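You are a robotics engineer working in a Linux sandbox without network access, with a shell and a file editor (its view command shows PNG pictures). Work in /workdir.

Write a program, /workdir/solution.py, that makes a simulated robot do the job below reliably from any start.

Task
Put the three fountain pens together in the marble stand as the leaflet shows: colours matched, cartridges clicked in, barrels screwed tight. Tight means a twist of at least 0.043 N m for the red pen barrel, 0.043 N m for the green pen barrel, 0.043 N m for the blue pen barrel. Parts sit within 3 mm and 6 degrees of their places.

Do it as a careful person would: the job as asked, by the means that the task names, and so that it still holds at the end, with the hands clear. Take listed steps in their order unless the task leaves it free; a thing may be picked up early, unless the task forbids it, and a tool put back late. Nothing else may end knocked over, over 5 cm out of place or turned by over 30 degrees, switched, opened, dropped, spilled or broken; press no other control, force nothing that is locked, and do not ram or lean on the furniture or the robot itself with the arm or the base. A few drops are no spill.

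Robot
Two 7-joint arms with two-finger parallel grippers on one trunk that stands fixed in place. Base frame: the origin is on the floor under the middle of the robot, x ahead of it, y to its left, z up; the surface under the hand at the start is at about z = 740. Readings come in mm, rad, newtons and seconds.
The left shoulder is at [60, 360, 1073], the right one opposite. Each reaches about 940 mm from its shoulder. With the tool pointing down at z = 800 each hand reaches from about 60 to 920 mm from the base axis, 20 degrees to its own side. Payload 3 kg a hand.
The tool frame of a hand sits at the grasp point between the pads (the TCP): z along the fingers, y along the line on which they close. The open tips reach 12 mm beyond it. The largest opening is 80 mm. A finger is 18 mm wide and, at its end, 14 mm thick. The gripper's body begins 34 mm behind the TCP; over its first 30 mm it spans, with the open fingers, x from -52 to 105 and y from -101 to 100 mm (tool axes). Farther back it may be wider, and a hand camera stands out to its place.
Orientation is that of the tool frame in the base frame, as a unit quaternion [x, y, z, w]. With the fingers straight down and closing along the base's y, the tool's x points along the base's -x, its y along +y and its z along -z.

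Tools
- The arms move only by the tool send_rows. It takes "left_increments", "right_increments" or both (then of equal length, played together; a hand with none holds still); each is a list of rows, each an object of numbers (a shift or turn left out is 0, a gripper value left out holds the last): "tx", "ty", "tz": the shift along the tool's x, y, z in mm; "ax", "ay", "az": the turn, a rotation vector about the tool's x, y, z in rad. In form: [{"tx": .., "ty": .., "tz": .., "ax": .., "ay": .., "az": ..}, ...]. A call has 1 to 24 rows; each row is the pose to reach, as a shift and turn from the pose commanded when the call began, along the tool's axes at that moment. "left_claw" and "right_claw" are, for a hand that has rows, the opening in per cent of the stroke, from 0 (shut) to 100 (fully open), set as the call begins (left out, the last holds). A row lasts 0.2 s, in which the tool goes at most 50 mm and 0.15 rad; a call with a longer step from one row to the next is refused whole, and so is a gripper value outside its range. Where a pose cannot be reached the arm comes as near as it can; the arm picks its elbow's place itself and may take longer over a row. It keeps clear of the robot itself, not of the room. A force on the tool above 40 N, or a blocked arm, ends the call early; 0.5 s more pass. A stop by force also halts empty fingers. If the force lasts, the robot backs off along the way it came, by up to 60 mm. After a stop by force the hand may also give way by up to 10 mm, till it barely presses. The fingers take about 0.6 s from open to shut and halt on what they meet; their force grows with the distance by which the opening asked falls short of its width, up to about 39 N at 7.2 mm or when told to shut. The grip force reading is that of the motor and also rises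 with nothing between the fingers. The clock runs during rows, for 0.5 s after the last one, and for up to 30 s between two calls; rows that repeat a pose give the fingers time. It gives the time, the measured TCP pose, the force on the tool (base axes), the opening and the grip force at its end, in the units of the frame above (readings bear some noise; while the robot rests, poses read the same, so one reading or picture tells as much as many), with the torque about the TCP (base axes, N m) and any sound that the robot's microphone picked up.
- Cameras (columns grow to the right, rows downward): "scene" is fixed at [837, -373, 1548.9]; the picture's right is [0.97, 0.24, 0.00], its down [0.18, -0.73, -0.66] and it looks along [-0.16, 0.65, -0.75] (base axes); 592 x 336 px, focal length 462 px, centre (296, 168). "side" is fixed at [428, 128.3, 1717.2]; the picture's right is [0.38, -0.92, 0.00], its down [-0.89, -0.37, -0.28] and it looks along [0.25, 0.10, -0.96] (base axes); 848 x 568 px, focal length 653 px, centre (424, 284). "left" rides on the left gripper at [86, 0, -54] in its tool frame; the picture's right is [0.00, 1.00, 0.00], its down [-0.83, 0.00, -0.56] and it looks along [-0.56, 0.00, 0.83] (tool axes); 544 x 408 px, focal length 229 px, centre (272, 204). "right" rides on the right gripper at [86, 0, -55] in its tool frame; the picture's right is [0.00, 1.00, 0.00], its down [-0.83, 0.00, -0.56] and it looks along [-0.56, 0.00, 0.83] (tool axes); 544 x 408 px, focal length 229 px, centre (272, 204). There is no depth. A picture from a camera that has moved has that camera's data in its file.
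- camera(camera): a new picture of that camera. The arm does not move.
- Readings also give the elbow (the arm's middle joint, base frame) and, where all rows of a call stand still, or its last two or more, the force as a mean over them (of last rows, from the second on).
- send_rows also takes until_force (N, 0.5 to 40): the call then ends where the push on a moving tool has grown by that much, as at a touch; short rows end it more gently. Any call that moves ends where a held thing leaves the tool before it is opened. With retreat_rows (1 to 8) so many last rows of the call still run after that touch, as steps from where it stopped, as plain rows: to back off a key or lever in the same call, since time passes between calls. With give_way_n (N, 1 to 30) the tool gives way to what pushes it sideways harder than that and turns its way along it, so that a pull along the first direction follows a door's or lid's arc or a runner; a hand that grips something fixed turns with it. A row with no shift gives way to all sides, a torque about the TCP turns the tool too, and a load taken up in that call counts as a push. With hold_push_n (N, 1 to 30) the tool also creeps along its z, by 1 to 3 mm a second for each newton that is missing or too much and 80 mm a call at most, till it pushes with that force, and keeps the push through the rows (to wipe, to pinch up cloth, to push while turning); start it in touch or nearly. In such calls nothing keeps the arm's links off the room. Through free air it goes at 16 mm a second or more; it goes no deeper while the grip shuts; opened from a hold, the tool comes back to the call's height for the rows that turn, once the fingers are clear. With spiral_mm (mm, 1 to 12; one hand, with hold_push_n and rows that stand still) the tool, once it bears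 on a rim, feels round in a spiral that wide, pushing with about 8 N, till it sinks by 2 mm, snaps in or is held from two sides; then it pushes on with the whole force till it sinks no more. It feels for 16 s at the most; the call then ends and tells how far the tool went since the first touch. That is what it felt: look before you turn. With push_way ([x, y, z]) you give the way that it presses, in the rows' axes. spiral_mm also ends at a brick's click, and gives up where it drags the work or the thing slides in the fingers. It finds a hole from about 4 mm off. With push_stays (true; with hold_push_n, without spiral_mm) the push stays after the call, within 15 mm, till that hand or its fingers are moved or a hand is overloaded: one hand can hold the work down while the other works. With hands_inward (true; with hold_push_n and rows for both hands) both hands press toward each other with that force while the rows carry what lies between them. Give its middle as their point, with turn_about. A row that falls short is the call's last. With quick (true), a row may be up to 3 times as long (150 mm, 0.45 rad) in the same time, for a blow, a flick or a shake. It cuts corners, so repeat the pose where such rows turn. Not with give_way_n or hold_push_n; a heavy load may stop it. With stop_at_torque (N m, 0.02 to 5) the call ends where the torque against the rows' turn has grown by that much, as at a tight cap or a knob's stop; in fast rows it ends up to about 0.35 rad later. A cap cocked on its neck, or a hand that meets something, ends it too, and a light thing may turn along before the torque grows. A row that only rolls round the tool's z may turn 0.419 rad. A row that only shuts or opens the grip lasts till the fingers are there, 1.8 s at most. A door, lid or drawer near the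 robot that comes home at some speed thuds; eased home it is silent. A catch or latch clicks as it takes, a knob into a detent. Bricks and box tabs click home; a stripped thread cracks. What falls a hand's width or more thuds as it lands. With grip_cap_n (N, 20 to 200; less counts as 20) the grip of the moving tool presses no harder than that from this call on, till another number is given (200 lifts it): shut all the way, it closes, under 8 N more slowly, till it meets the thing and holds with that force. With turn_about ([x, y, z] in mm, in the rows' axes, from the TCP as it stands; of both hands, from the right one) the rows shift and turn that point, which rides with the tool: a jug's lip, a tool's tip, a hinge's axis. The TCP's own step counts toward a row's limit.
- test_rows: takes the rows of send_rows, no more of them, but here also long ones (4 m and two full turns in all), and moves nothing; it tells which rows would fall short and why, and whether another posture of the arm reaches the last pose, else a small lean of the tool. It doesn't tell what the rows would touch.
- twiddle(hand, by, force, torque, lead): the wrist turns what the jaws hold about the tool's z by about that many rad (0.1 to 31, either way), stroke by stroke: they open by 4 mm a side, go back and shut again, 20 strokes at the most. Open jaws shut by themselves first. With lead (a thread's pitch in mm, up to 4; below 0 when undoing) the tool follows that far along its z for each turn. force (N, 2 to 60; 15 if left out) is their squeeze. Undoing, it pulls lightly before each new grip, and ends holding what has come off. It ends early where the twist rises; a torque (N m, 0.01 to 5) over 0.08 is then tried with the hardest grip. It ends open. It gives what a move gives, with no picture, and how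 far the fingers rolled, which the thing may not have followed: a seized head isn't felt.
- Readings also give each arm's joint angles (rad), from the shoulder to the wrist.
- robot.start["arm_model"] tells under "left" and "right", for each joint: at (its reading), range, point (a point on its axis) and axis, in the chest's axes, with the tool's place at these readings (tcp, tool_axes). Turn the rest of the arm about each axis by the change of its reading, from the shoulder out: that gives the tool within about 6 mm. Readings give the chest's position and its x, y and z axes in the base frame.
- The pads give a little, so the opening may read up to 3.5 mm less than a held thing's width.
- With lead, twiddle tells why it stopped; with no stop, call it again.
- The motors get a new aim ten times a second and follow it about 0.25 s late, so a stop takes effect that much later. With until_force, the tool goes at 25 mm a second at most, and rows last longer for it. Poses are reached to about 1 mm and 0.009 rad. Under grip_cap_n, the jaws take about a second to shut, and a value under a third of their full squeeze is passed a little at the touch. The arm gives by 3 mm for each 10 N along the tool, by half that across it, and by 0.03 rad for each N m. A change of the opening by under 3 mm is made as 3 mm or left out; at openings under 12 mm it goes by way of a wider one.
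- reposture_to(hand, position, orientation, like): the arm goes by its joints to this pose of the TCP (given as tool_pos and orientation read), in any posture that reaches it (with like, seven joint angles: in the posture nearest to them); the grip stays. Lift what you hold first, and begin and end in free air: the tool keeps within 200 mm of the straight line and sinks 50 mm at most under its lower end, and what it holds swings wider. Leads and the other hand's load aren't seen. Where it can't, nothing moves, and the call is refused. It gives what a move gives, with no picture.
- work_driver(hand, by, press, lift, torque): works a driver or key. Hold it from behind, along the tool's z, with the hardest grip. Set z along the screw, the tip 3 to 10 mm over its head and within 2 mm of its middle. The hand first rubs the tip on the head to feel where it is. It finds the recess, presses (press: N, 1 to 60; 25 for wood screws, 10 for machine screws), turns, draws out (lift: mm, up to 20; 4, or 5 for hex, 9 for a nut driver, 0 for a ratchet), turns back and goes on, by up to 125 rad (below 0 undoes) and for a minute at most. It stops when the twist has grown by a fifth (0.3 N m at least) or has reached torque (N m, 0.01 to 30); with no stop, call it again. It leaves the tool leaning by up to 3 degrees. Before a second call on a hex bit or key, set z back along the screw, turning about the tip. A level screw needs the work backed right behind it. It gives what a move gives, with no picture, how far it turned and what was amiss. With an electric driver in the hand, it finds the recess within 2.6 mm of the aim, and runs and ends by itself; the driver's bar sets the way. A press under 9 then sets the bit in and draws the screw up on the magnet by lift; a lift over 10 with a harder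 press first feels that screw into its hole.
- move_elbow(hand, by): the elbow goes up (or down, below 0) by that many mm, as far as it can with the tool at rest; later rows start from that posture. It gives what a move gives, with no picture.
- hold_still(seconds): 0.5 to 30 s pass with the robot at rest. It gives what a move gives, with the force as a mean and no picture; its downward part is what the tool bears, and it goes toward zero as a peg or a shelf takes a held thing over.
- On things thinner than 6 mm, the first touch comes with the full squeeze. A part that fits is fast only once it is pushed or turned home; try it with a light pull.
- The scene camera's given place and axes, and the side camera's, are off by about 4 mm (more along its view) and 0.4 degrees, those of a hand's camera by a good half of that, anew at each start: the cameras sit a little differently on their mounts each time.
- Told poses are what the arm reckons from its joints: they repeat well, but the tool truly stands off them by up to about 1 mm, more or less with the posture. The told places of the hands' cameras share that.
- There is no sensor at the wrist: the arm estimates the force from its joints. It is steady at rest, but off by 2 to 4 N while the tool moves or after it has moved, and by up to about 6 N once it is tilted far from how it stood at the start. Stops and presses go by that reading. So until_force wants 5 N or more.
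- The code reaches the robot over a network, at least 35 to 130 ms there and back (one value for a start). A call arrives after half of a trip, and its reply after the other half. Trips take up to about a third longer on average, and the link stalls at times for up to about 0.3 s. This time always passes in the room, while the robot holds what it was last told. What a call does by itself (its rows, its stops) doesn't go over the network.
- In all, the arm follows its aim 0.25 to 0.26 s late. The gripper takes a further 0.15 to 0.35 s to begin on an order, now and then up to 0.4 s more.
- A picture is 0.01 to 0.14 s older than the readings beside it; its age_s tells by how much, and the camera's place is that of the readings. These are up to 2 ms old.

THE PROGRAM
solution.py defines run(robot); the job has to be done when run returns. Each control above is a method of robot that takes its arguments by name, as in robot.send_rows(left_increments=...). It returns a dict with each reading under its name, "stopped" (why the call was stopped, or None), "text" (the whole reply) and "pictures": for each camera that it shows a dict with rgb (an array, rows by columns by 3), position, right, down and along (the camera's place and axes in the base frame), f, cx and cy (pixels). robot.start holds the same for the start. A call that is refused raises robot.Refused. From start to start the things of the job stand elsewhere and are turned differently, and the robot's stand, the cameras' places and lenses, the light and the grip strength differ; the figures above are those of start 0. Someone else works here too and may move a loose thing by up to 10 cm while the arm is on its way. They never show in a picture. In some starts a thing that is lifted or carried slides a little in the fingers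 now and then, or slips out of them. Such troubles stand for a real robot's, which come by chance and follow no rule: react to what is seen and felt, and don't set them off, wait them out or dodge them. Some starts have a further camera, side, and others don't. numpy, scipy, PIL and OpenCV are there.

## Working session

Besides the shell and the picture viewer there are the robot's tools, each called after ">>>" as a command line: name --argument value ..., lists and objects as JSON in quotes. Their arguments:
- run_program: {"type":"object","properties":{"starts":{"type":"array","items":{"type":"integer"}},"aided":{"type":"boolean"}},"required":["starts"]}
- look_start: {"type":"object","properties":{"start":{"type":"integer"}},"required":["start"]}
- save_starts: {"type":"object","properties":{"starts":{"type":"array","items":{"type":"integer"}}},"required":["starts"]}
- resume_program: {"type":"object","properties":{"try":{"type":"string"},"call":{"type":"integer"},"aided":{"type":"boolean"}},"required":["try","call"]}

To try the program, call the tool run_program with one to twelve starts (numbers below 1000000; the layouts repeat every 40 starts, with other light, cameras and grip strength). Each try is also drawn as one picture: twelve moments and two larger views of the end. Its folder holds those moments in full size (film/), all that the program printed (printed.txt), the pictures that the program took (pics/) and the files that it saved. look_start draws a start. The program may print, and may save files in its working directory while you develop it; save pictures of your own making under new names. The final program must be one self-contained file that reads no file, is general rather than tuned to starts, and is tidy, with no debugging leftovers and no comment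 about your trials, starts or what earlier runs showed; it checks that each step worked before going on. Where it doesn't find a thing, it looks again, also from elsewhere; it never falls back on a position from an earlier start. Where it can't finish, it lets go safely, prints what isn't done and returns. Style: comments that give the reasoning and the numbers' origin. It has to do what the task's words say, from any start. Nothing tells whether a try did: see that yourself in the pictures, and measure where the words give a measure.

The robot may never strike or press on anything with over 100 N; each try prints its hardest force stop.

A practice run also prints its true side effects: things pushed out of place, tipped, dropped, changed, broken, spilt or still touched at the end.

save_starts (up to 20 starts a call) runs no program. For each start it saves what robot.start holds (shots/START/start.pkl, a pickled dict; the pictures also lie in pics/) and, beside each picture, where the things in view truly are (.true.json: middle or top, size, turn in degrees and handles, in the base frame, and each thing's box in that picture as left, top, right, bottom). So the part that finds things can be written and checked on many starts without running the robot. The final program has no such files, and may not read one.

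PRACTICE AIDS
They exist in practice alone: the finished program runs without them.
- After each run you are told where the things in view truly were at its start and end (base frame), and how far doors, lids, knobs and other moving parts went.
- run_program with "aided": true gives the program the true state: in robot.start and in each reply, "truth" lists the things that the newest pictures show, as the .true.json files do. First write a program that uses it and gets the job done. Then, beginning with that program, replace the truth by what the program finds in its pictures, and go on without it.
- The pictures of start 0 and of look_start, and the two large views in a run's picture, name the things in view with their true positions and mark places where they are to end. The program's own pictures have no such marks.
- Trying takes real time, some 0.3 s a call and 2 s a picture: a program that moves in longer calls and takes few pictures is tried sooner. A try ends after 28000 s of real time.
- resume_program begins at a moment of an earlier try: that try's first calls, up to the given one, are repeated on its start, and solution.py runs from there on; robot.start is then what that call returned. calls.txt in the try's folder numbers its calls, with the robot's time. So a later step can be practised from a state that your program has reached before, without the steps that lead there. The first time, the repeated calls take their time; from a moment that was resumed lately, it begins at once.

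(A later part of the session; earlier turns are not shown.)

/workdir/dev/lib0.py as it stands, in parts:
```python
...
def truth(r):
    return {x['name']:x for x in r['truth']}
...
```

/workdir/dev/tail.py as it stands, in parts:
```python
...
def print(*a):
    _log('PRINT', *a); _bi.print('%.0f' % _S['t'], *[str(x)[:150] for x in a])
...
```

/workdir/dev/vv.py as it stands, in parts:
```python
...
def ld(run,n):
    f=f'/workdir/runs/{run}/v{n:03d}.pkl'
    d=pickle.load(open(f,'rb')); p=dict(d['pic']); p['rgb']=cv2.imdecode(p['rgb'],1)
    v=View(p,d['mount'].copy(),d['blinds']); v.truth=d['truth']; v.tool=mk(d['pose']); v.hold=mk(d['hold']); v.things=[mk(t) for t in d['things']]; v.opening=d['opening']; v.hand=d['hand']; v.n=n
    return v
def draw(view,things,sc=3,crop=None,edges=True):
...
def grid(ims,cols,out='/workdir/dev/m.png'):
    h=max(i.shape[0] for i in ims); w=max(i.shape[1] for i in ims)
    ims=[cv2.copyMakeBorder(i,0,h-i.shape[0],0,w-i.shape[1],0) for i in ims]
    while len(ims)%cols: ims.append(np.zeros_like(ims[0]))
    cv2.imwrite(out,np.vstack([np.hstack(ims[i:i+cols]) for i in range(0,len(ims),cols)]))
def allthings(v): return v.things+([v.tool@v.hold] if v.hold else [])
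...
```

```bash
cd /workdir; grep -h "confirm NO" runs/019_*/log.txt | cut -c1-190 | head -30; grep -h "WATCH CHANGE" runs/019_*/log.txt | cut -c1-200 | head -30; cat dev/sim_all.txt | cut -c1-150
```

```text
  91.6 #78   confirm NO red section@[804.9  30.6 797.4]/[  0.   1. 100.] moved [ 0.4 -0.2  0.4] a 0.43 l 1.00 ERR [ 0.9 -0.4  0.4] true [804.0, 31.0, 797.0] tilt 0 yaw -81.0
  96.8 #79   confirm NO red section@[731.3 182.9 797.3]/[  1.  -0. 100.] moved [0.2 0.1 0.3] a 0.43 l 0.99 ERR [ 1.3 -0.1  0.3] true [730.0, 183.0, 797.0] tilt 0 yaw -82.0
 101.0 #80   confirm NO blue section@[828.3 187.4 797.2]/[  0.   1. 100.] moved [ 0.2 -0.7  0.2] a 0.41 l 1.00 ERR [ 0.3 -1.6  0.2] true [828.0, 189.0, 797.0] tilt 0 yaw -92.0
 225.4 #211   confirm NO green section@[788.8 225.7 797.4]/[  1.  -0. 100.] moved [ 0.3 -0.1  0.4] a 0.36 l 0.99 ERR [-0.2 -0.3  0.4] true [789.0, 226.0, 797.0] tilt 0 yaw -107.0
  78.8 #68   confirm NO stand@[802.6 174.1 762.7]/[ -0.   0. 100.] moved [0.4 0.2 0. ] a 0.78 l 0.13 ERR [-0.4 -0.9 -8.3] true [803.0, 175.0, 771.0] tilt 0 yaw 108.0
  80.6 #73   confirm NO stand@[802.7 174.  762.7]/[ -0.   0. 100.] moved [0.4 0.2 0. ] a 0.78 l 0.13 ERR [-0.3 -1.  -8.3] true [803.0, 175.0, 771.0] tilt 0 yaw 108.0
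  82.4 #78   confirm NO stand@[802.7 174.  762.7]/[ -0.   0. 100.] moved [0.4 0.2 0. ] a 0.78 l 0.13 ERR [-0.3 -1.  -8.3] true [803.0, 175.0, 771.0] tilt 0 yaw 108.0
  84.1 #83   confirm NO stand@[802.7 174.1 762.7]/[ -0.   0. 100.] moved [0.4 0.3 0. ] a 0.78 l 0.13 ERR [-0.3 -0.9 -8.3] true [803.0, 175.0, 771.0] tilt 0 yaw 108.0
  85.9 #88   confirm NO stand@[802.7 174.  762.7]/[ -0.   0. 100.] moved [0.4 0.2 0. ] a 0.79 l 0.13 ERR [-0.3 -1.  -8.3] true [803.0, 175.0, 771.0] tilt 0 yaw 108.0
 154.0 #144   confirm NO green section@[770.5 169.5 796.9]/[ -0.   0. 100.] moved [-0.   0.3 -0.1] a 0.27 l 1.00 ERR [-0.5 -0.5 -0.1] true [771.0, 170.0, 797.0] tilt 0 yaw -102.0
 156.4 #144   confirm NO green section@[753.  327.6 796.4]/[ -1.  -0. 100.] moved [-0.3 -0.  -0.6] a 0.23 l 0.95 ERR [-0.   0.6 -0.6] true [753.0, 327.0, 797.0] tilt 0 yaw -97.0
  98.5 #80   confirm NO blue section@[822.5 337.3 797.2]/[  0.  -1. 100.] moved [ 0.3 -0.7  0.2] a 0.41 l 1.00 ERR [ 0.5 -0.7  0.2] true [822.0, 338.0, 797.0] tilt 0 yaw -77.0
  94.6 #79   confirm NO blue section@[801.8 355.7 796.9]/[ -0.  -0. 100.] moved [-0.  -0.1 -0.1] a 0.32 l 1.00 ERR [-1.2 -0.3 -0.1] true [803.0, 356.0, 797.0] tilt 0 yaw -89.0
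  93.8 #79   confirm NO red section@[746.1 123.5 797.3]/[  1.  -0. 100.] moved [0.2 0.1 0.3] a 0.30 l 0.99 ERR [0.1 0.5 0.3] true [746.0, 123.0, 797.0] tilt 0 yaw -95.0
 249.1 #233   confirm NO blue section@[823.7 157.2 797.4]/[  1.  -0. 100.] moved [ 0.2 -0.   0.4] a 0.39 l 1.00 ERR [1.7 0.2 0.4] true [822.0, 157.0, 797.0] tilt 0 yaw -88.0
 280.3 #262   confirm NO red section@[774.9  30.5 797.6]/[  1.   0. 100.] moved [0.4 0.  0.6] a 0.25 l 0.92 ERR [ 1.9 -0.5  0.6] true [773.0, 31.0, 797.0] tilt 0 yaw -140.0
 310.2 #288   confirm NO green section@[799.2  93.8 797.3]/[  1.  -0. 100.] moved [ 0.2 -0.1  0.3] a 0.22 l 0.95 ERR [ 1.2 -0.2  0.3] true [798.0, 94.0, 797.0] tilt 0 yaw -101.0
 313.5 #291   confirm NO green section@[799.   93.6 797.3]/[  1.  -1. 100.] moved [ 0.3 -0.1  0.3] a 0.43 l 1.00 ERR [ 1.  -0.4  0.3] true [798.0, 94.0, 797.0] tilt 0 yaw -101.0
 364.0 #336   confirm NO blue cartridge@[824.5 158.6 846.3]/[  1.   2. 100.] moved [0.6 1.2 0.3] a 0.16 l 0.08 ERR [  0.5  -0.4 -75.7] true [824.0, 159.0, 922.0] tilt 2 yaw -152.0
 365.4 #339   confirm NO blue cartridge@[823.6 157.8 846.1]/[ -0.   1. 100.] moved [-0.2  0.4  0.1] a 0.11 l 0.26 ERR [ -0.4   0.8 -63.9] true [824.0, 157.0, 910.0] tilt 2 yaw -152.0
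 378.8 #349   confirm NO stand@[798.5  94.2 762.9]/[ -0.   0. 100.] moved [-0.5  0.2  0. ] a 0.72 l 0.08 ERR [ 0.5  0.2 -8.1] true [798.0, 94.0, 771.0] tilt 0 yaw 69.0
 396.5 #361   confirm NO stand@[798.7  94.2 762.5]/[ -0.  -0. 100.] moved [-0.6  0.8  0. ] a 0.73 l 0.09 ERR [ 0.7  0.2 -8.5] true [798.0, 94.0, 771.0] tilt 0 yaw 69.0
 414.4 #373   confirm NO stand@[798.8  94.2 762.5]/[ -0.  -0. 100.] moved [-0.3  0.7  0.1] a 0.72 l 0.09 ERR [ 0.8  0.2 -8.5] true [798.0, 94.0, 771.0] tilt 0 yaw 69.0
 432.2 #385   confirm NO stand@[798.6  94.3 762.6]/[ -0.  -0. 100.] moved [-0.6  0.9  0.1] a 0.73 l 0.08 ERR [ 0.6  0.3 -8.4] true [798.0, 94.0, 771.0] tilt 0 yaw 69.0
 450.1 #397   confirm NO stand@[798.5  94.1 762.6]/[ -0.  -0. 100.] moved [-0.6  0.7  0.1] a 0.72 l 0.09 ERR [ 0.5  0.1 -8.4] true [798.0, 94.0, 771.0] tilt 0 yaw 69.0
 161.9 #140   confirm NO green section@[742.6   4.4 797.3]/[  1.  -1. 100.] moved [ 0.2 -0.1  0.3] a 0.27 l 1.00 ERR [ 0.6 -0.6  0.3] true [742.0, 5.0, 797.0] tilt 0 yaw -107.0
 194.5 #163   confirm NO green section@[ 731.3 -491.6  761.3]/[-68. -73.  -0.] moved [0. 0. 0.] a 0.00 l 0.00 ERR [ -10.7 -496.6  -35.7] true [742.0, 5.0, 797.0] tilt 0 yaw -107.0
 219.1 #179   confirm NO green section@[ 731.2 -493.   761.3]/[-76. -65.  -0.] moved [0. 0. 0.] a 0.00 l 0.00 ERR [ -10.8 -498.   -35.7] true [742.0, 5.0, 797.0] tilt 0 yaw -107.0
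 248.7 #197   confirm NO green section@[ 731.4 -496.8  761.3]/[-85. -53.   0.] moved [0. 0. 0.] a 0.00 l 0.00 ERR [ -10.6 -501.8  -35.7] true [742.0, 5.0, 797.0] tilt 0 yaw -107.0
 277.5 #214   confirm NO green section@[ 728.2 -491.3  761.3]/[-41. -91.  -0.] moved [0. 0. 0.] a 0.00 l 0.00 ERR [ -13.8 -496.3  -35.7] true [742.0, 5.0, 797.0] tilt 0 yaw -107.0
  61.3 #41    WATCH CHANGE left blue section [11.  -0.2  0.9] prior [10.2 -0.   3.4] tilt 1 exp 0
 188.8 #170    WATCH CHANGE left green section [12.4  0.1  7.2] prior [ 9.1 -0.   9.5] tilt 0 exp 0
 222.5 #209    WATCH CHANGE left green section [ 6.4  1.2 27.3] prior [ 4.1  0.  20.9] tilt 0 exp 0
 260.9 #244    WATCH CHANGE left blue cartridge [ 5.9  1.2 24. ] prior [ 4.7 -0.  27. ] tilt 1 exp 1
 320.9 #297    WATCH CHANGE left green cartridge [ 6.4  1.4 26.3] prior [ 4.8 -0.  27.5] tilt 2 exp 1
 322.9 #299    WATCH CHANGE left green cartridge [ 5.3  1.4 24.3] prior [ 4.8 -0.  27.5] tilt 0 exp 1
0 wall 52(l pick:sg) lever 101(l pick:sg) table 36(l pick:sg) kit 19(l ~pick:bg) 15s |sr l5/-9 M680,80,1009 >l24/173 |sg l16/-19 M680,80,1009 >l12/-13
1 wall 114(l screw:bb) lever 104(l ~survey:) table 51(l pick:sg) kit 20(l ~pick:bb) 24s |sr l0/15 M680,80,1009 >l0/29 |sg l5/6 M680,80,1009 >l0/9 |sb 
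2 wall 97(l ~pick:sg) lever 91(l pick:sg) table 59(l pick:sg) kit 21(l ~pick:br) 60s |sb l0/3 M640,80,1009 >l0/12 |sg l0/-1 M640,80,1009 >l0/7 |sr l0/
3 wall 56(l ~hand_over:sg) lever 70(l ~survey:) table 36(l pick:sg) kit 23(l ~pick:br) 21s |sb l0/-10 M600,160,1009 >l0/16 |sg l16/-16 M600,160,1009 >
4 wall 33(l ~survey:) lever 16(l ~survey:) table 59(l pick:sb) kit 20(l ~pick:bg) 19s |sb l0/-13 M640,240,1009 >l0/0 |sg l0/-18 M640,240,1009 >l0/-4 |
5 wall 112(l ~survey:) lever 81(l ~survey:) table 36(l pick:sg) kit 22(l ~pick:bb) 17s |sr l5/7 M520,80,1009 >l0/19 |sg l16/-2 M560,-40,1009 >l0/13 |s
6 wall 68(l ~survey:) lever 82(l ~survey:) table 36(l pick:sg) kit 22(l ~pick:cb) 24s |sb l0/6 M560,80,1009 >l12/14 |sr l0/11 M560,80,1009 >l12/-35 |s
7 wall 152(l ~insert:sb) lever 102(l ~insert:sb) table 36(r pick:sb) kit 48(r ~hand_over:sb) 2s |sb r16/-73 M560,-160,1009 >r36/-13 |sg !no hand can b
8 wall 83(l pick:sg) lever 61(l ~survey:) table 36(l pick:sg) kit 22(l ~pick:bg) 37s |sr l0/1 M640,80,1009 >l24/31 |sg l16/-8 M640,80,1009 >l12/27 |sb
9 wall 122(l ~survey:) lever 128(l ~survey:) table 185(r ~survey:) kit 96(r ~survey:) 1s |sr !no hand can bring the red section to its socket
10 wall 37(l pick:sg) lever 63(l pick:sg) table 36(l pick:sg) kit 22(l ~pick:cb) 18s |sb l0/-11 M600,120,1009 >l12/12 |sg l16/-17 M600,120,1009 >l0/-5
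11 wall 61(l pick:sg) lever 62(l pick:sg) table 36(l pick:sg) kit 20(l ~pick:bb) 18s |sb l0/0 M680,80,1009 >l0/20 |sr l0/4 M680,80,1009 >l0/15 |sg l16
12 wall 23(l ~hand_over:sg) lever 56(l pick:sg) table 35(l pick:sg) kit 23(l ~pick:br) 17s |sr l0/29 M640,120,1009 >l12/-11 |sg l21/18 M640,120,1009 >
13 wall 19(l ~hand_over:sg) lever 89(l pick:sg) table 31(l pick:cg) kit 20(l ~pick:bb) 18s |sr l5/3 M720,160,1009 >l12/34 |sg l16/-5 M720,160,1009 >l0
14 wall 89(l hand_over:sr) lever 65(l ~survey:) table 51(l pick:sr) kit 20(l ~pick:cr) 14s |sr l5/-17 M640,160,1009 >l0/42 |sg l0/-27 M640,160,1009 >l
15 wall 75(l pick:sg) lever 70(l ~survey:) table 37(l pick:sg) kit 20(l ~pick:br) 13s |sb l0/-6 M680,160,1009 >l0/4 |sg l15/-11 M680,160,1009 >l0/-1 |
16 wall 70(l pick:sg) lever 51(l pick:sg) table 33(l pick:sg) kit 21(l ~pick:cr) 19s |sr l5/37 M560,80,1009 >l0/12 |sg l18/29 M560,80,1009 >l0/17 |sb 
17 wall 40(l pick:sg) lever 84(l ~survey:) table 36(l pick:sg) kit 20(l ~pick:bg) 17s |sb l0/-29 M640,120,1009 >l0/16 |sg l16/-34 M640,120,1009 >l0/19
18 wall 23(l ~hand_over:sg) lever 65(l pick:sg) table 35(l pick:sg) kit 22(l ~pick:cr) 19s |sr l5/30 M600,120,1009 >l12/23 |sb l5/26 M600,120,1009 >l1
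19 wall 69(l ~survey:) lever 87(l pick:sg) table 36(l pick:sg) kit 21(l ~pick:bb) 17s |sr l5/8 M640,40,1009 >l0/31 |sg l16/-2 M640,40,1009 >l0/12 |sb 
20 wall 71(l pick:sg) lever 90(l pick:sg) table 36(l pick:sg) kit 22(l ~pick:br) 19s |sb l0/8 M640,120,1009 >l0/14 |sg l16/2 M640,120,1009 >l0/9 |sr l
21 wall 102(l ~hand_over:sg) lever 87(l pick:sg) table 33(l pick:sg) kit 20(l ~pick:br) 19s |sb l0/35 M560,120,1009 >l0/14 |sg l18/31 M560,120,1009 >l
22 wall 40(l ~survey:) lever 87(l ~survey:) table 36(l pick:sg) kit 21(l ~pick:bg) 18s |sr l5/8 M600,120,1009 >l0/21 |sg l16/-1 M600,120,1009 >l0/16 |
23 wall -12(l ~hand_over:sg) lever 14(l ~insert:sg) table 35(r pick:sg) kit 21(r ~pick:br) 15s |sb r0/-31 M600,-240,1009 >r0/2 |sg r21/-37 M600,-240,1
24 wall 120(l ~park) lever 126(l ~park) table 59(l pick:sb) kit 20(l ~pick:br) 17s |sb l0/22 M680,80,1009 >l0/15 |sg l0/18 M680,80,1009 >l0/10 |sr l0/
25 wall 8(l pick:sg) lever 26(l ~survey:) table 36(l pick:sg) kit 21(l ~pick:cr) 15s |sr l0/13 M640,160,1009 >l12/13 |sg l16/3 M640,160,1009 >l0/9 |sb
26 wall 141(l hand_over:sg) lever 154(l ~survey:) table 50(l pick:sr) kit 19(l ~pick:bg) 17s |sr l8/-8 M560,120,1009 >l0/42 |sg l0/-19 M600,160,1009 >
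27 wall 56(l ~survey:) lever 94(l ~survey:) table 59(l pick:sg) kit 23(l ~pick:br) 17s |sb l0/18 M640,40,1009 >l12/19 |sg l0/13 M640,40,1009 >l0/14 |s
28 wall 121(l ~park) lever 126(l ~park) table 59(l pick:sg) kit 20(l ~pick:br) 19s |sb l0/17 M600,40,1009 >l12/24 |sg l0/12 M600,40,1009 >l0/13 |sr l0
29 wall 81(l pick:sg) lever 75(l pick:sg) table 37(l pick:sg) kit 21(l ~pick:br) 15s |sb l0/-5 M560,80,1009 >l0/19 |sg l15/-10 M560,80,1009 >l0/14 |sr
30 wall 123(l ~park) lever 126(l ~park) table 36(l pick:sg) kit 21(l ~pick:cr) 20s |sr l5/-1 M640,0,1009 >l24/179 |sg l16/-12 M600,0,1009 >l24/-34 |sb
31 wall 111(l pick:sg) lever 111(l pick:sg) table 37(l pick:sg) kit 22(l ~pick:cb) 19s |sb l0/-28 M560,120,1009 >l12/14 |sg l15/-32 M560,120,1009 >l0/
32 wall 89(l hand_over:sg) lever 87(l ~survey:) table 28(l pick:sr) kit 20(l ~pick:cr) 15s |sr l42/17 M600,200,1009 >l0/12 |sg l5/12 M600,160,1009 >l0
33 wall 106(l pick:sg) lever 101(l ~survey:) table 36(l pick:sg) kit 21(l ~pick:bb) 17s |sr l5/9 M640,80,1009 >l36/1 |sg l16/0 M640,80,1009 >l24/27 |s
```

```bash
cd /workdir; for s in 0 1 3 4 13 14; do grep -B3 "confirm NO" runs/019_start$s/log.txt | grep look | head -1; done; grep -A40 "insert" runs/019_start12/log.txt | cut -c1-200 | head -30; grep -B12 -A8 "came to rest" runs/019_start6/log.txt | cut -c1-220
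```

```text
  91.6 #78    look left v13
  96.8 #79    look left v13
  98.5 #80    look left v13
  94.6 #79    look left v13
 154.0 #144    look left v20
 156.4 #144    look left v20
  70.0 #59 insert left hand
  70.0 #59 park right hand
  71.9 #60       r repo [] [ 562.6  -60.5 1026.2] z[ -3.  96. -29.] x[-53. -26. -81.] F [0.3 2.9 0.1] Mz 0.12 w 25.5 elb -314.9 q4 2.21
  74.0 #62       r repo [] [ 506.4 -179.7 1054.8] z[-14.  65. -75.] x[-83. -49. -26.] F [-1.1  4.2 -0.8] Mz 0.11 w 25.5 elb -359.0 q4 2.34
  76.0 #64       r repo [] [ 450.  -300.4 1084. ] z[  -0.    0. -100.] x[-100.   -0.    0.] F [0.5 1.7 0.8] Mz 0.11 w 25.5 elb -340.7 q4 2.52
  78.8 #66       l repo [] [822.9 108.5 920.9] z[ 18. -11. -98.] x[-85.  49. -21.] F [-0.3  1.1  0.4] Mz -0.06 w 14.0 elb 249.1 q4 1.16
  78.8 #68    look left v11
  78.8 #68   hold red section@[ 3.   0.  18.1]/[-20.   0. -98.] agree 0.29 ERR [-0.4  0.1  0.6] true [824.0, 108.0, 902.0] tilt 0 yaw -119.0
  78.8 #68   confirm NO stand@[802.6 174.1 762.7]/[ -0.   0. 100.] moved [0.4 0.2 0. ] a 0.78 l 0.13 ERR [-0.4 -0.9 -8.3] true [803.0, 175.0, 771.0] tilt 0 yaw 108.0
  78.8 #68 PRINT the stand is not where it was
  79.7 #69       l send [1] [822.9 108.5 921.1] z[ 18. -11. -98.] x[-85.  49. -21.] F [-0.1  1.1  0.3] Mz -0.06 w 14.0 elb 248.9 q4 1.16
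  79.7 #70 mount [section, red]
  79.7 #70 insert left hand
  79.7 #70 park right hand
  80.6 #71       l repo [] [822.9 108.5 921. ] z[ 18. -11. -98.] x[-85.  49. -21.] F [-0.2  1.1  0.3] Mz -0.05 w 14.0 elb 248.9 q4 1.16
  80.6 #73    look left v12
  80.6 #73   hold red section@[ 3.   0.1 18. ]/[-20.  -0. -98.] agree 0.40 ERR [-0.4  0.2  0.8] true [824.0, 108.0, 902.0] tilt 0 yaw -120.0
  80.6 #73   confirm NO stand@[802.7 174.  762.7]/[ -0.   0. 100.] moved [0.4 0.2 0. ] a 0.78 l 0.13 ERR [-0.3 -1.  -8.3] true [803.0, 175.0, 771.0] tilt 0 yaw 108.0
  80.6 #73 PRINT the stand is not where it was
  81.5 #74       l send [1] [822.9 108.5 921. ] z[ 18. -11. -98.] x[-85.  49. -21.] F [-0.1  1.1  0.3] Mz -0.04 w 14.0 elb 248.9 q4 1.16
  81.5 #75 mount [section, red]
  81.5 #75 insert left hand
  81.5 #75 park right hand
  82.4 #76       l repo [] [822.9 108.5 921. ] z[ 18. -11. -98.] x[-85.  49. -21.] F [-0.2  1.   0.3] Mz -0.04 w 14.0 elb 248.9 q4 1.16
  82.4 #78    look left v13
  82.4 #78   hold red section@[ 3.   0.1 18. ]/[-20.  -0. -98.] agree 0.46 ERR [-0.4  0.2  0.8] true [824.0, 108.0, 902.0] tilt 0 yaw -120.0
  82.4 #78   confirm NO stand@[802.7 174.  762.7]/[ -0.   0. 100.] moved [0.4 0.2 0. ] a 0.78 l 0.13 ERR [-0.3 -1.  -8.3] true [803.0, 175.0, 771.0] tilt 0 yaw 108.0
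  82.4 #78 PRINT the stand is not where it was
  83.3 #79       l send [1] [822.9 108.5 921. ] z[ 18. -11. -98.] x[-85.  49. -21.] F [-0.2  1.1  0.3] Mz -0.04 w 14.0 elb 248.9 q4 1.16
  83.3 #80 mount [section, red]
 349.7 #322   confirm OK stand@[799.   93.6 762.8]/[ -0.   0. 100.] moved [ 0.1 -0.3  0. ] a 0.77 l 0.64 ERR [ 1.  -0.4 -8.2] true [798.0, 94.0, 771.0] tilt 0 yaw 69.0
 349.7 #322   confirm OK blue cartridge@[823.2 156.7 845.7]/[ -1.   0. 100.] moved [-0.7 -0.2 -0.3] a 1.00 l 1.00 ERR [ 1.2 -0.3 -0.3] true [822.0, 157.0, 846.0] tilt 0 yaw -150.0
 349.7 #322   mouth [822.8 156.7 876. ] off [-1.1 -0.2 13. ]
 351.0 #323       l send [2, 8.0] [821.9 157.  956.6] z[ 20.  -1. -98.] x[-98.   0. -20.] F [-0.2  0.   1.5] Mz 0.04 w 14.2 elb 264.0 q4 1.25
 351.0 #325    look left v49
 351.0 #325   hold blue barrel@[ 5.3  1.  28.7]/[-20.  -1. -98.] agree 0.80 ERR [-0.6 -0.2  1.4] true [823.0, 158.0, 926.0] tilt 1 yaw 60.0
 351.0 #325   confirm OK stand@[799.   94.1 762.9]/[ -0.   0. 100.] moved [-0.   0.5  0. ] a 0.75 l 0.64 ERR [ 1.   0.1 -8.1] true [798.0, 94.0, 771.0] tilt 0 yaw 69.0
 351.0 #325   confirm OK blue cartridge@[824.  157.2 846. ]/[  0.   0. 100.] moved [ 0.1 -0.2  0. ] a 0.88 l 0.88 ERR [2.  0.2 0. ] true [822.0, 157.0, 846.0] tilt 0 yaw -150.0
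 351.0 #325   mouth [824.1 157.3 876. ] off [ 0.2 -0.1 13. ]
 356.6 #326       l send [24, 8.0] [823.9 156.6 902.6] z[ 21.  -1. -98.] x[-98.  -0. -21.] F [-0.7  1.   2.7] Mz -0.1 w 14.2 elb 260.8 q4 1.27 stopped in row 24 (left hand): the force on the tool changed by as much as wa
 361.4 #328       l send [2, 8.0, 4] [824.2 155.2 893.7] z[ 21.  -1. -98.] x[-98.   0. -21.] F [-1.1 -0.1  2.8] Mz -0.01 w 14.2 elb 259.9 q4 1.27 the left tool went since the first touch: [0.3, -1.6, -8.7] stopped in row
 362.1 #330       l send [1] [824.2 155.2 897.3] z[ 21.  -1. -98.] x[-98.   0. -21.] F [ 0.3 -0.1  0.7] Mz -0.1 w 14.2 elb 259.9 q4 1.27
 362.1 #331 PRINT the blue barrel came to rest 5 mm above its seat
 363.1 #332       l send [2] [823.9 155.4 967.8] z[ 21.  -1. -98.] x[-98.   0. -21.] F [0.  0.  0.8] Mz 0.03 w 14.2 elb 265.0 q4 1.23
 363.1 #333 mount [barrel, blue]
 363.1 #333 insert left hand
 363.1 #333 park right hand
 364.0 #334       l repo [] [823.5 157.7 969.3] z[ 21.  -1. -98.] x[-98.   0. -21.] F [ 0.5 -0.9  0.5] Mz -0.01 w 14.2 elb 266.1 q4 1.24
 364.0 #336    look left v50
 364.0 #336   hold blue barrel@[ 5.9  1.2 28.5]/[-21.  -1. -98.] agree 0.78 ERR [-1.2 -0.3  1.2] true [825.0, 159.0, 939.0] tilt 2 yaw 60.0
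 364.0 #336   confirm OK stand@[799.1  94.1 762.9]/[ -0.   0. 100.] moved [ 0.1  0.1 -0. ] a 0.76 l 0.64 ERR [ 1.1  0.1 -8.1] true [798.0, 94.0, 771.0] tilt 0 yaw 69.0
```

```bash
cd /workdir/dev; cat > t.py <<'E'
from vv import *
ims=[]
for r,n in (('019_start0',13),('019_start1',13),('019_start4',13),('019_start13',20),('019_start14',20),('019_start12',11)):
    v=ld(r,n); ims.append(draw(v,allthings(v),3,(182,150,362,330)))
grid(ims,3)
E
python3 t.py
```

```text
(no output)
```

View /workdir/dev/m.png

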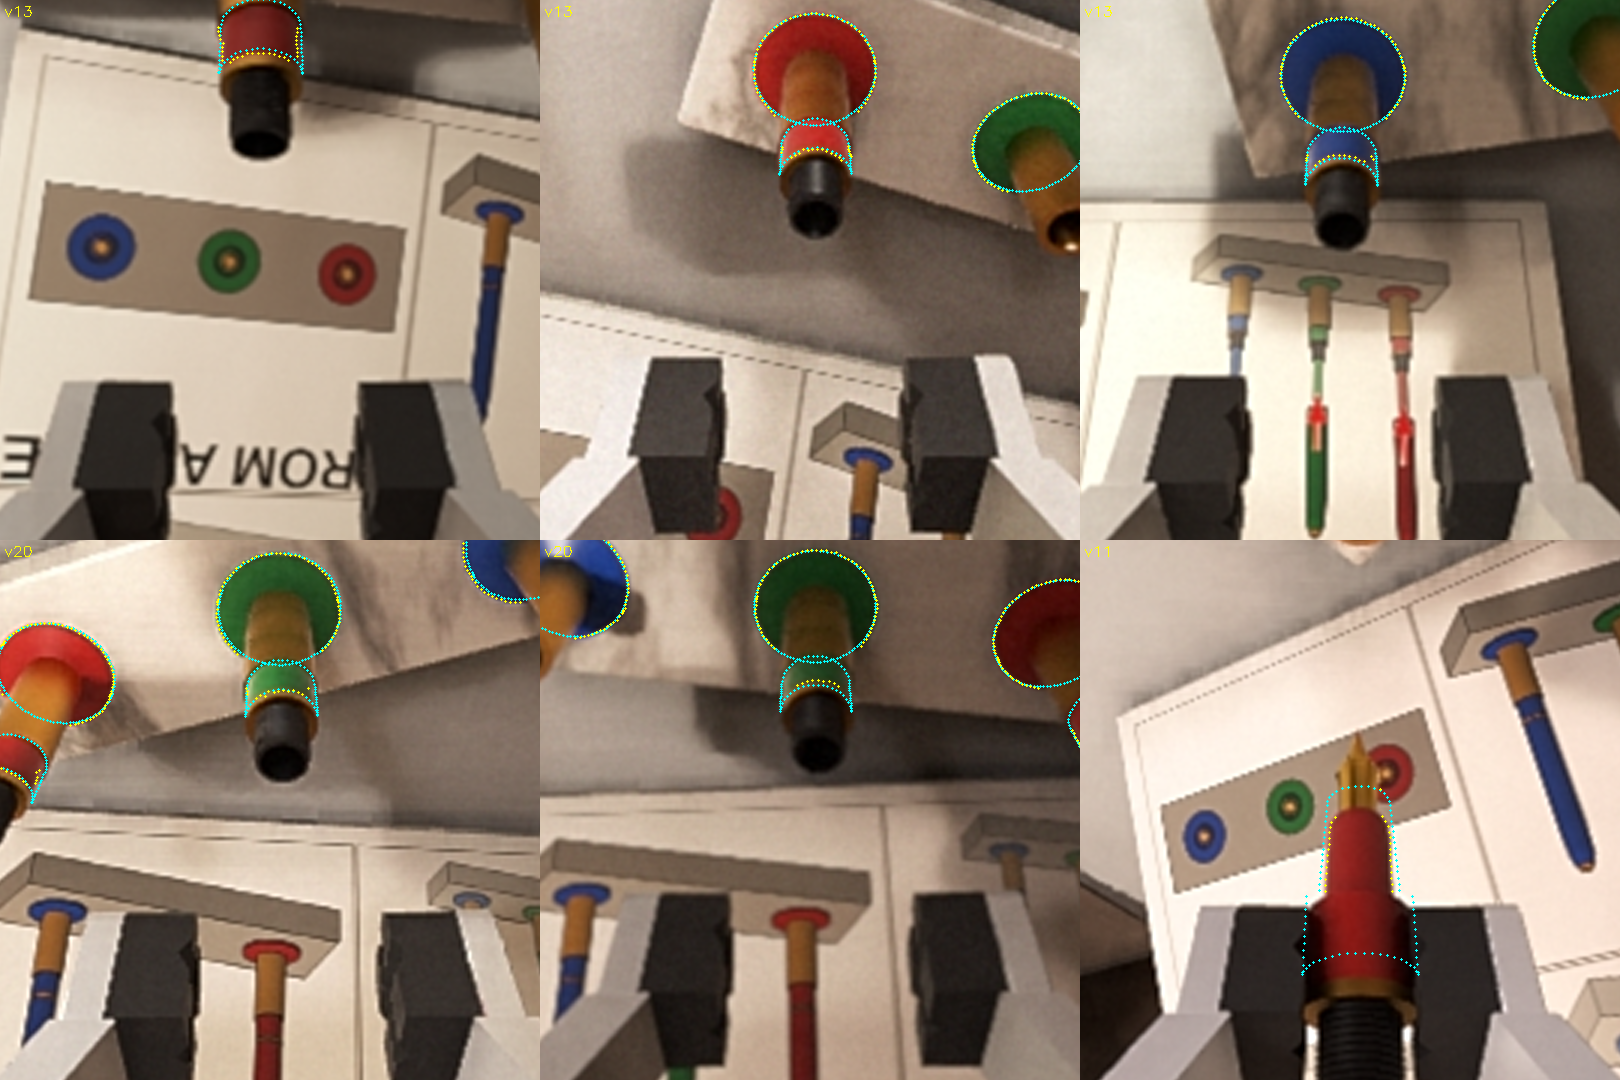

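```bash
cd /workdir; grep -E "WATCH|hand_over|  hold |took|insert|release|PRINT" runs/019_start11/log.txt | cut -c1-150 | tail -32; echo; grep -E "WATCH|  hold |took|snap" runs/019_start6/log.txt | cut -c1-150 | tail -22
```

```text
  86.6 #75   hold blue section@[-0.3 -0.3 20.5]/[   0.    0. -100.] agree 0.78 ERR [ 1.6 -0.1 -0.6] true [800.0, 293.0, 842.0] tilt 0 yaw -77.0
  92.0 #77 release left hand
 105.1 #87   took red section@[10.5 -0.   3.1]/[-100.   -0.    0.]
 106.8 #89    WATCH first left red section [10.   0.4  3.1] prior [10.5 -0.   3.1] tilt 90 exp 90
 106.8 #89 hand_over left hand [[-11.00, 1.57], [-13.00, 1.57], [-15.00, 1.57], [10.00, 1.57]..6]
 124.0 #106   took red section@[-11.2   0.    3. ]/[-100.    0.   -0.]
 125.0 #108    WATCH first right red section [-11.2  -0.1   3.3] prior [-11.2   0.    3. ] tilt 0 exp 0
 126.0 #110 hand_over right hand [[16.10, 0.00], [18.10, 0.00], [30.00, 0.00], [32.00, 0.00]..7]
 135.2 #121   took red section@[ 0.2  0.  19.1]/[  -0.   -0. -100.]
 136.4 #123    WATCH first left red section [ 0.6  0.5 19.1] prior [ 0.2  0.  19.1] tilt 0 exp 0
 137.4 #125 insert left hand
 147.4 #136   hold red section@[-0.1 -0.2 19.3]/[   0.    0. -100.] agree 0.64 ERR [ 0.6 -0.5 -0.2] true [776.0, 159.0, 900.0] tilt 0 yaw -93.0
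 150.7 #139   hold red section@[-0.2 -0.2 19. ]/[   0.    0. -100.] agree 0.62 ERR [ 0.4 -0.6 -0.3] true [776.0, 159.0, 842.0] tilt 0 yaw -93.0
 156.2 #141 release left hand
 170.8 #152   took green section@[10.1  0.   9.5]/[-99.   0.  10.]
 172.6 #154    WATCH first left green section [9.6 0.3 9.4] prior [10.1  0.   9.5] tilt 90 exp 90
 172.6 #154 hand_over left hand [[-11.00, 1.57], [-13.00, 1.57], [-15.00, 1.57], [10.00, 1.57]..6]
 190.6 #173   took green section@[-11.2   0.    3.8]/[-100.    0.    0.]
 192.0 #175    WATCH first right green section [-11.    0.6   4.4] prior [-11.2   0.    3.8] tilt 0 exp 0
 193.1 #177 hand_over right hand [[16.10, 0.00], [18.10, 0.00], [30.00, 0.00], [32.00, 0.00]..7]
 202.4 #188   took green section@[-0.3  0.  19.3]/[   0.    0. -100.]
 203.7 #190    WATCH first left green section [ 0.3 -0.3 19.6] prior [-0.3  0.  19.3] tilt 0 exp 0
 204.7 #192 insert left hand
 214.5 #203   hold green section@[-0.6 -0.3 20.1]/[   1.    0. -100.] agree 0.62 ERR [ 0.6 -0.3 -0.5] true [788.0, 226.0, 900.0] tilt 0 yaw -108.0
 217.7 #206   hold green section@[-0.6 -0.4 20.3]/[   1.    0. -100.] agree 0.62 ERR [ 0.2 -0.1 -0.2] true [789.0, 226.0, 841.0] tilt 0 yaw -108.0
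 223.1 #208 release left hand
 225.4 #211 PRINT the green section is not in its pen
 234.6 #219 PRINT no hand can bring the green section to its socket
 246.2 #226 PRINT no hand can bring the green section to its socket
 257.5 #233 PRINT the green section is nowhere to be seen
 268.2 #240 PRINT no hand can bring the green section to its socket
 268.2 #240 PRINT not done: no hand can bring the green section to its socket

 249.1 #233   hold blue cartridge@[ 4.4  0.8 27.4]/[-21.  -1. -98.] agree 0.85 ERR [ 1.   0.2 -0.1] true [823.0, 158.0, 899.0] tilt 0 yaw -149.0
 251.3 #236   hold blue cartridge@[ 4.3  0.8 27.3]/[-21.  -0. -98.] agree 0.65 ERR [0.7 0.  0.4] true [823.0, 158.0, 866.0] tilt 0 yaw -150.0
 260.9 #243       l send [7, 30] [823.3 156.  870.7] z[ 23.  -1. -97.] x[-97.   0. -23.] F [-1.8  1.2 29.4] Mz -0.05 w 6.1 elb 260.0 q4 1.29 heard: sn
 260.9 #244    WATCH CHANGE left blue cartridge [ 5.9  1.2 24. ] prior [ 4.7 -0.  27. ] tilt 1 exp 1
 276.0 #257   took red cartridge@[ 5.3 -0.  27.1]/[-21.   0. -98.]
 278.2 #259    WATCH first left red cartridge [ 4.8  0.3 28.5] prior [ 5.3 -0.  27.1] tilt 0 exp 0
 280.3 #262   hold red cartridge@[ 5.   0.7 27.5]/[-21.  -0. -98.] agree 0.63 ERR [-0.7 -0.7  0.2] true [775.0, 32.0, 925.0] tilt 0 yaw -179.0
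 283.6 #265   hold red cartridge@[ 4.2  0.7 26.7]/[-20.  -0. -98.] agree 0.90 ERR [-0.1 -0.1  1.3] true [775.0, 31.0, 866.0] tilt 0 yaw -179.0
 291.3 #270       l send [7, 22] [774.9  29.5 873.8] z[ 22.  -1. -98.] x[-98.  -1. -22.] F [ 0.5  0.3 20.2] Mz -0.11 w 6.1 elb 212.1 q4 1.29 heard: sn
 305.4 #283   took green cartridge@[ 4.8 -0.  27.5]/[-21.  -0. -98.]
 307.6 #285    WATCH first left green cartridge [ 4.   0.5 26.8] prior [ 4.8 -0.  27.5] tilt 0 exp 0
 310.2 #288   hold green cartridge@[ 4.   0.7 27.6]/[-20.  -0. -98.] agree 0.83 ERR [ 1.5 -0.6  0.1] true [798.0, 95.0, 926.0] tilt 0 yaw 150.0
 313.5 #291   hold green cartridge@[ 4.3  0.5 27.8]/[-20.  -0. -98.] agree 0.82 ERR [ 0.8 -0.2 -0.1] true [798.0, 94.0, 866.0] tilt 0 yaw 150.0
 320.9 #297    WATCH CHANGE left green cartridge [ 6.4  1.4 26.3] prior [ 4.8 -0.  27.5] tilt 2 exp 1
 322.9 #298       l send [7, 30] [797.8  92.7 870.9] z[ 22.  -1. -97.] x[-97.   0. -22.] F [-0.1 -0.3 30.3] Mz -0.02 w 6.1 elb 236.2 q4 1.31 heard: sn
 322.9 #299    WATCH CHANGE left green cartridge [ 5.3  1.4 24.3] prior [ 4.8 -0.  27.5] tilt 0 exp 1
 340.6 #313   took blue barrel@[ 5.8  0.  28.1]/[-21.   0. -98.]
 342.6 #315    WATCH first left blue barrel [ 3.9  0.2 30.7] prior [ 5.8  0.  28.1] tilt 1 exp 0
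 349.7 #322   hold blue barrel@[ 5.   0.6 28.9]/[-20.  -1. -98.] agree 0.87 ERR [-0.7  0.2  0.7] true [825.0, 158.0, 939.0] tilt 1 yaw 60.0
 351.0 #325   hold blue barrel@[ 5.3  1.  28.7]/[-20.  -1. -98.] agree 0.80 ERR [-0.6 -0.2  1.4] true [823.0, 158.0, 926.0] tilt 1 yaw 60.0
 364.0 #336   hold blue barrel@[ 5.9  1.2 28.5]/[-21.  -1. -98.] agree 0.78 ERR [-1.2 -0.3  1.2] true [825.0, 159.0, 939.0] tilt 2 yaw 60.0
 365.4 #339   hold blue barrel@[ 5.7  1.2 28.3]/[-21.  -1. -98.] agree 0.78 ERR [-1.3  0.5  1.6] true [825.0, 157.0, 927.0] tilt 2 yaw 60.0
```

```bash
cd /workdir; grep -l "6.4  1.2 27.3" runs/019*/log.txt; grep -B14 -A8 "6.4  1.2 27.3" runs/019_start6/log.txt | cut -c1-250 | grep -v confirm; for s in 0 1 3 4 5 6 8 10 11 12 13 14; do echo -n "$s:"; grep -c "WATCH first" runs/019_start$s/log.txt; done | tr '\n' ' '; cat runs/019_start6/calls.txt | head -5; ls runs/019_start6 | grep -v pkl
```

```text
runs/019_start6/log.txt
 205.7 #190       l repo [] [ 563.8   93.  1089.2] z[ -8. -20. -98.] x[ 34.  92. -21.] F [ 0.2 -0.1 -0.9] Mz -0.1 w 25.6 elb 318.0 q4 1.97
 208.7 #192       l send [6, 8.0] [ 558.8   80.8 1030.7] z[ -8. -20. -98.] x[ 34.  92. -21.] F [-1.5  0.6  1.3] Mz 0.09 w 25.6 elb 306.0 q4 2.05
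 209.9 #194       l send [1, 0.0] [ 559.    80.8 1030.8] z[ -8. -20. -98.] x[ 34.  92. -21.] F [-0.2  0.1  1.3] Mz 0.11 w 13.9 elb 306.0 q4 2.05
 209.9 #195   took green section@[ 4.1  0.  20.9]/[-21.  -0. -98.]
 211.1 #196       r send [1, 32.5] [557.5  77.1 996.6] z[34. 94. -0.] x[  -0.   -0. -100.] F [-1.9  0.  -3.3] Mz -0.22 w 25.9 elb -252.1 q4 2.20
 211.1 #197    WATCH first left green section [ 6.3 -0.3 24. ] prior [ 4.1  0.  20.9] tilt 0 exp 0
 212.1 #198       r send [2] [537.1  21.1 996. ] z[35. 94. -0.] x[  -0.   -0. -100.] F [-2.2  1.1 -1.4] Mz -0.33 w 25.9 elb -278.9 q4 2.37
 212.1 #199 insert left hand
 212.1 #199 park right hand
 214.1 #200       r repo [] [ 507.8  -86.3 1024.4] z[ -6.  96. -28.] x[-53. -27. -81.] F [-2.1  0.5 -1.5] Mz -0.19 w 25.9 elb -334.2 q4 2.38
 216.1 #202       r repo [] [ 479.2 -193.2 1054.1] z[-19.  64. -74.] x[-82. -52. -24.] F [-2.3  0.2 -1.1] Mz -0.19 w 25.9 elb -364.2 q4 2.40
 218.2 #204       r repo [] [ 449.7 -300.5 1083.3] z[   0.    0. -100.] x[-100.    0.   -0.] F [-2.3  2.   2.5] Mz -0.05 w 25.9 elb -337.1 q4 2.52
 220.4 #206       l repo [] [679.2  87.1 976.4] z[  7. -11. -99.] x[-59.  80. -13.] F [-1.8 -0.4  1.1] Mz 0.04 w 13.9 elb 264.0 q4 1.75
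 222.5 #208       l repo [] [798.6  93.7 921. ] z[ 21.   0. -98.] x[-98.   0. -21.] F [-0.9 -0.1  0.4] Mz 0.08 w 13.7 elb 238.9 q4 1.29
 222.5 #209    WATCH CHANGE left green section [ 6.4  1.2 27.3] prior [ 4.1  0.  20.9] tilt 0 exp 0
 222.5 #210    look left v28
 222.5 #210   hold green section@[ 5.1  0.2 26.3]/[-20.  -0. -98.] agree 0.57 ERR [ 1.1 -1.   1.2] true [798.0, 95.0, 893.0] tilt 0 yaw -101.0
 222.5 #210   mouth [799.2  93.6 802. ] off [0. 0. 5.]
 225.5 #211       l send [3, 8.0] [798.4  93.3 868.4] z[ 20.   0. -98.] x[-98.   0. -20.] F [-0.6 -2.5  1.3] Mz 0.06 w 13.7 elb 234.0 q4 1.29
 225.5 #213    look left v29
 225.5 #213   hold green section@[ 5.1  0.3 26.2]/[-20.  -0. -98.] agree 0.43 ERR [ 0.7 -0.3  1.7] true [798.0, 94.0, 840.0] tilt 0 yaw -101.0
0:3 1:3 3:3 4:3 5:3 6:13 8:6 10:3 11:9 12:3 13:6 14:6 1 5.2 s reposture_to
2 6.7 s reposture_to
3 8.8 s reposture_to
4 10.3 s reposture_to
5 10.3 s camera
calls.txt
errs.txt
film
film.png
log.txt
pics
printed.txt
solution.py
```

```bash
cd /workdir; for s in 6 8 1; do grep -E "WATCH" runs/019_start$s/log.txt | cut -c1-120 | grep section; echo; done; grep -A4 -B22 "swung\|shut to" runs/017_start1/log.txt | cut -c1-200 | head -50
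```

```text
  51.5 #32    WATCH first left blue section [11.   0.9  3.2] prior [10.2 -0.   3.4] tilt 90 exp 90
  61.3 #41    WATCH CHANGE left blue section [11.  -0.2  0.9] prior [10.2 -0.   3.4] tilt 1 exp 0
  70.5 #51    WATCH first right blue section [-10.4  -0.3   5.4] prior [-11.2  -0.    3.9] tilt 0 exp 0
  81.2 #66    WATCH first left blue section [ 6.3  0.1 21. ] prior [ 3.7  0.  20.7] tilt 0 exp 0
 115.8 #96    WATCH first left red section [9.4 0.7 4.6] prior [10.  -0.   3.7] tilt 90 exp 90
 134.3 #115    WATCH first right red section [-10.5  -0.3   4.2] prior [-11.2  -0.    3.6] tilt 0 exp 0
 145.2 #130    WATCH first left red section [ 3.8 -0.4 21.5] prior [ 3.4  0.  20.9] tilt 0 exp 0
 180.7 #161    WATCH first left green section [10.8  0.3  9.2] prior [ 9.1 -0.   9.5] tilt 90 exp 90
 188.8 #170    WATCH CHANGE left green section [12.4  0.1  7.2] prior [ 9.1 -0.   9.5] tilt 0 exp 0
 200.1 #182    WATCH first right green section [-9.4  0.8  5.2] prior [-12.9  -0.    3.7] tilt 0 exp 0
 211.1 #197    WATCH first left green section [ 6.3 -0.3 24. ] prior [ 4.1  0.  20.9] tilt 0 exp 0
 222.5 #209    WATCH CHANGE left green section [ 6.4  1.2 27.3] prior [ 4.1  0.  20.9] tilt 0 exp 0

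  42.0 #26    WATCH first left red section [10.8  0.   2.9] prior [9.9 0.  3.1] tilt 90 exp 90
  60.4 #43    WATCH first right red section [-10.2   0.    4.9] prior [-11.4  -0.    3.6] tilt 0 exp 0
  71.8 #58    WATCH first left red section [ 9.7  0.4 21.5] prior [ 8.  0. 21.] tilt 0 exp 0
 109.9 #87    WATCH first left green section [11.3  0.2  8.2] prior [9.8 0.  8.8] tilt 90 exp 90
 128.6 #106    WATCH first right green section [-11.2   0.8   3.5] prior [-13.   -0.    3.2] tilt 0 exp 0
 140.4 #121    WATCH first left green section [ 3.7  0.6 22.4] prior [ 3.1  0.  20.7] tilt 0 exp 0

  42.8 #24    WATCH first left red section [10.3 -0.7  3.9] prior [10.2  0.   3.9] tilt 90 exp 90
  62.5 #43    WATCH first right red section [-11.4   0.5   3. ] prior [-10.9   0.    3.4] tilt 0 exp 0
  74.0 #58    WATCH first left red section [-0.5 -0.5 18.9] prior [-0.1 -0.  19.4] tilt 0 exp 0

 133.9 #88       r send [2, 8.0] [709.9  54.2 998.7] z[34. 94.  1.] x[   1.    0. -100.] F [-1.8  0.1  2.7] w 25.8 elb -243.0 q4 1.74
 134.7 #89       r send [1] [711.1  53.7 997.6] z[34. 94.  1.] x[   1.    1. -100.] F [-1.9  0.9  1.9] w 25.8 elb -243.2 q4 1.74
 135.4 #90       r send [1] [710.1  53.4 999.6] z[35. 94. -0.] x[   0.   -0. -100.] F [-1.9  0.3  2.3] w 25.8 elb -243.0 q4 1.74
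 137.0 #91       r send [3, 8.0] [718.7  77.7 997.4] z[34. 94.  0.] x[  -0.    0. -100.] F [-1.   0.9  2.3] w 25.8 elb -233.1 q4 1.66
 138.2 #92       r send [1, 0.0] [719.   77.5 997.6] z[34. 94.  0.] x[  -0.    0. -100.] F [-0.2  0.8  2.5] w 9.0 elb -233.1 q4 1.66
 138.2 #92   took green section@[-11.9  -0.    3.1]/[-100.    0.   -0.]
 139.4 #93       l send [1, 32.5] [ 720.9   82.7 1018.2] z[-34. -94.  -0.] x[   0.    0. -100.] F [-0.3  4.1 -2.7] w 25.8 elb 318.9 q4 1.25
 140.6 #94       l send [3] [ 748.   157.1 1018.3] z[-34. -94.  -0.] x[  -0.    1. -100.] F [-0.4  3.4 -1.8] w 25.8 elb 355.1 q4 1.06
 140.6 #94 hand_over right hand [[16.10, 0.00], [18.10, 0.00], [30.00, 0.00], [32.00, 0.00]..7]
 140.6 #94   -> next_grasp [[16.10, 0.00], [ 0.   0.  19.5] z[   0.    0. -100.] x[100.  -0.   0.]] 0.0s
 140.6 #94   -> plan_meeting [719.   77.5 997.6] z[34. 94.  0.] x[  -0.    0. -100.] 0.7s
 140.6 #95    look right v17
 140.6 #95   -> next_grasp [[16.10, 0.00], [ 0.   0.  19.5] z[   0.    0. -100.] x[100.  -0.   0.]] 0.0s
 142.2 #96       l send [1, 32.5] [ 748.2  157.4 1018.3] z[-34. -94.  -0.] x[   0.    0. -100.] F [-0.7  4.1 -1.2] w 25.8 elb 355.1 q4 1.07
 144.9 #97       l repo [] [ 720.1   80.6 1109.3] z[  -0.    0. -100.] x[34. 94.  0.] F [ 0.3 -1.6 -0.5] w 25.8 elb 253.0 q4 1.17
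 147.7 #98       l send [2, 8.0] [ 720.8   79.8 1053.8] z[  -1.    0. -100.] x[33. 94.  0.] F [1.  0.4 1. ] w 25.8 elb 252.2 q4 1.30
 148.5 #99       l send [1] [ 719.7   79.6 1053.7] z[  -0.    0. -100.] x[34. 94.  0.] F [1.2 0.7 1.2] w 25.8 elb 251.9 q4 1.31
 149.3 #100       l send [1] [ 720.6   80.9 1053.8] z[  -0.    0. -100.] x[34. 94.  0.] F [1.1 0.3 0.6] w 25.8 elb 251.9 q4 1.30
 150.8 #101       l send [3, 8.0] [ 720.3   79.8 1029.8] z[   0.    1. -100.] x[33. 94.  1.] F [0.5 0.1 1. ] w 25.8 elb 249.8 q4 1.35
 152.0 #102       l send [1, 0.0] [ 720.4   79.8 1029.8] z[   0.    1. -100.] x[33. 94.  1.] F [0.5 0.  0.8] w 0.0 elb 249.8 q4 1.35
 153.2 #103       l send [1, 32.5] [ 720.4   79.8 1029.8] z[   0.    1. -100.] x[33. 94.  1.] F [0.5 0.  1. ] w 26.0 elb 249.8 q4 1.35
 154.2 #104       l send [2] [ 719.9   79.9 1108.8] z[  -0.    1. -100.] x[34. 94.  1.] F [ 1.   0.2 -0.7] w 26.0 elb 254.8 q4 1.17
 154.2 #104 PRINT the left hand shut to 0.0 mm, not on the green section
 154.2 #104 mount [section, green]
 154.2 #104 insert right hand
 154.2 #104 park left hand
 156.3 #105       l repo [] [ 585.1  190.1 1096.1] z[  -2.   -9. -100.] x[-57.  82.  -6.] F [ 0.9  0.1 -0.7] w 26.0 elb 337.8 q4 2.01
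```

```bash
cd /workdir/dev; cat > t.py <<'E'
from vv import *
for n in (16,17,18):
    v=ld('017_start1',n); t=v.truth.get('green nib section'); print(n,v.hand,t and (t['centre'],t['tilt'],t['yaw']), v.tool.place, v.opening)
E
python3 t.py; cut -c1-170 sim_all.txt | tail -6; grep '!' sim_all.txt | cut -c1-400; ls ../runs/017_start1/film | head -20; sed -n 93,104p ../runs/017_start1/calls.txt
```

```text
16 left ([721.0, 81.0, 1010.0], 1, 151.0) [ 721.    82.9 1018.7] 13.9
17 right ([720.0, 81.0, 1010.0], 1, 151.0) [719.   77.5 997.6] 9.0
34 wall 122(l ~survey:) lever 96(l pick:sg) table 36(l pick:sg) kit 21(l ~pick:cr) 19s |sr l5/-23 M560,40,1009 >l24/31 |sg l16/-33 M560,40,1009 >l12/27 |sb l0/-28 M560,40
35 wall -44(l ~insert:sr) lever 0(l ~insert:sr) table 37(r pick:sg) kit 21(r ~pick:bb) 14s |sr r0/-61 M680,-160,1009 >r12/-8 |sg r15/-64 M680,-160,1009 >r0/-3 |sb r0/-63 
36 wall 119(l pick:sg) lever 105(l hand_over:sg) table 36(l pick:sg) kit 22(l ~pick:cr) 15s |sr l10/9 M560,120,1009 >l12/17 |sg l16/-1 M560,160,1009 >l0/14 |sb l0/4 M560,
37 wall 63(l ~survey:) lever 76(l ~survey:) table 51(l pick:sg) kit 20(l ~pick:bb) 19s |sr l5/14 M600,120,1009 >l0/13 |sg l5/5 M600,120,1009 >l0/7 |sb l0/9 M600,120,1009 
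38 wall 12(l screw:bb) lever 48(l ~survey:) table 51(l pick:sg) kit 21(l ~pick:bb) 19s |sr l6/33 M640,160,1009 >l0/-24 |sg l5/24 M640,160,1009 >l0/0 |sb l0/29 M640,160,10
39 wall 123(l ~park) lever 126(l ~park) table 36(l pick:sg) kit 22(l ~pick:bg) 19s |sb l0/0 M600,40,1009 >l12/17 |sg l16/-6 M600,0,1009 >l12/57 |sr l0/3 M600,40,1009 >l0/
7 wall 152(l ~insert:sb) lever 102(l ~insert:sb) table 36(r pick:sb) kit 48(r ~hand_over:sb) 2s |sb r16/-73 M560,-160,1009 >r36/-13 |sg !no hand can bring the green section to its socket
9 wall 122(l ~survey:) lever 128(l ~survey:) table 185(r ~survey:) kit 96(r ~survey:) 1s |sr !no hand can bring the red section to its socket
00_0s.png
01_12s.png
02_28s.png
03_41s.png
04_53s.png
05_71s.png
06_82s.png
07_100s.png
08_112s.png
09_125s.png
10_149s.png
11_164s.png
93 139.4 s send_rows
94 140.6 s send_rows
95 141.4 s camera
96 142.2 s send_rows
97 144.9 s reposture_to
98 147.7 s send_rows
99 148.5 s send_rows
100 149.3 s send_rows
101 150.8 s send_rows
102 152.0 s send_rows
103 153.2 s send_rows
104 154.2 s send_rowsTraceback (most recent call last):
  File "/workdir/dev/t.py", line 3, in <module>
    v=ld('017_start1',n); t=v.truth.get('green nib section'); print(n,v.hand,t and (t['centre'],t['tilt'],t['yaw']), v.tool.place, v.opening)
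  File "/workdir/dev/vv.py", line 9, in ld
    d=pickle.load(open(f,'rb')); p=dict(d['pic']); p['rgb']=cv2.imdecode(p['rgb'],1)
                  ~~~~^^^^^^^^
FileNotFoundError: [Errno 2] No such file or directory: '/workdir/runs/017_start1/v018.pkl'
```

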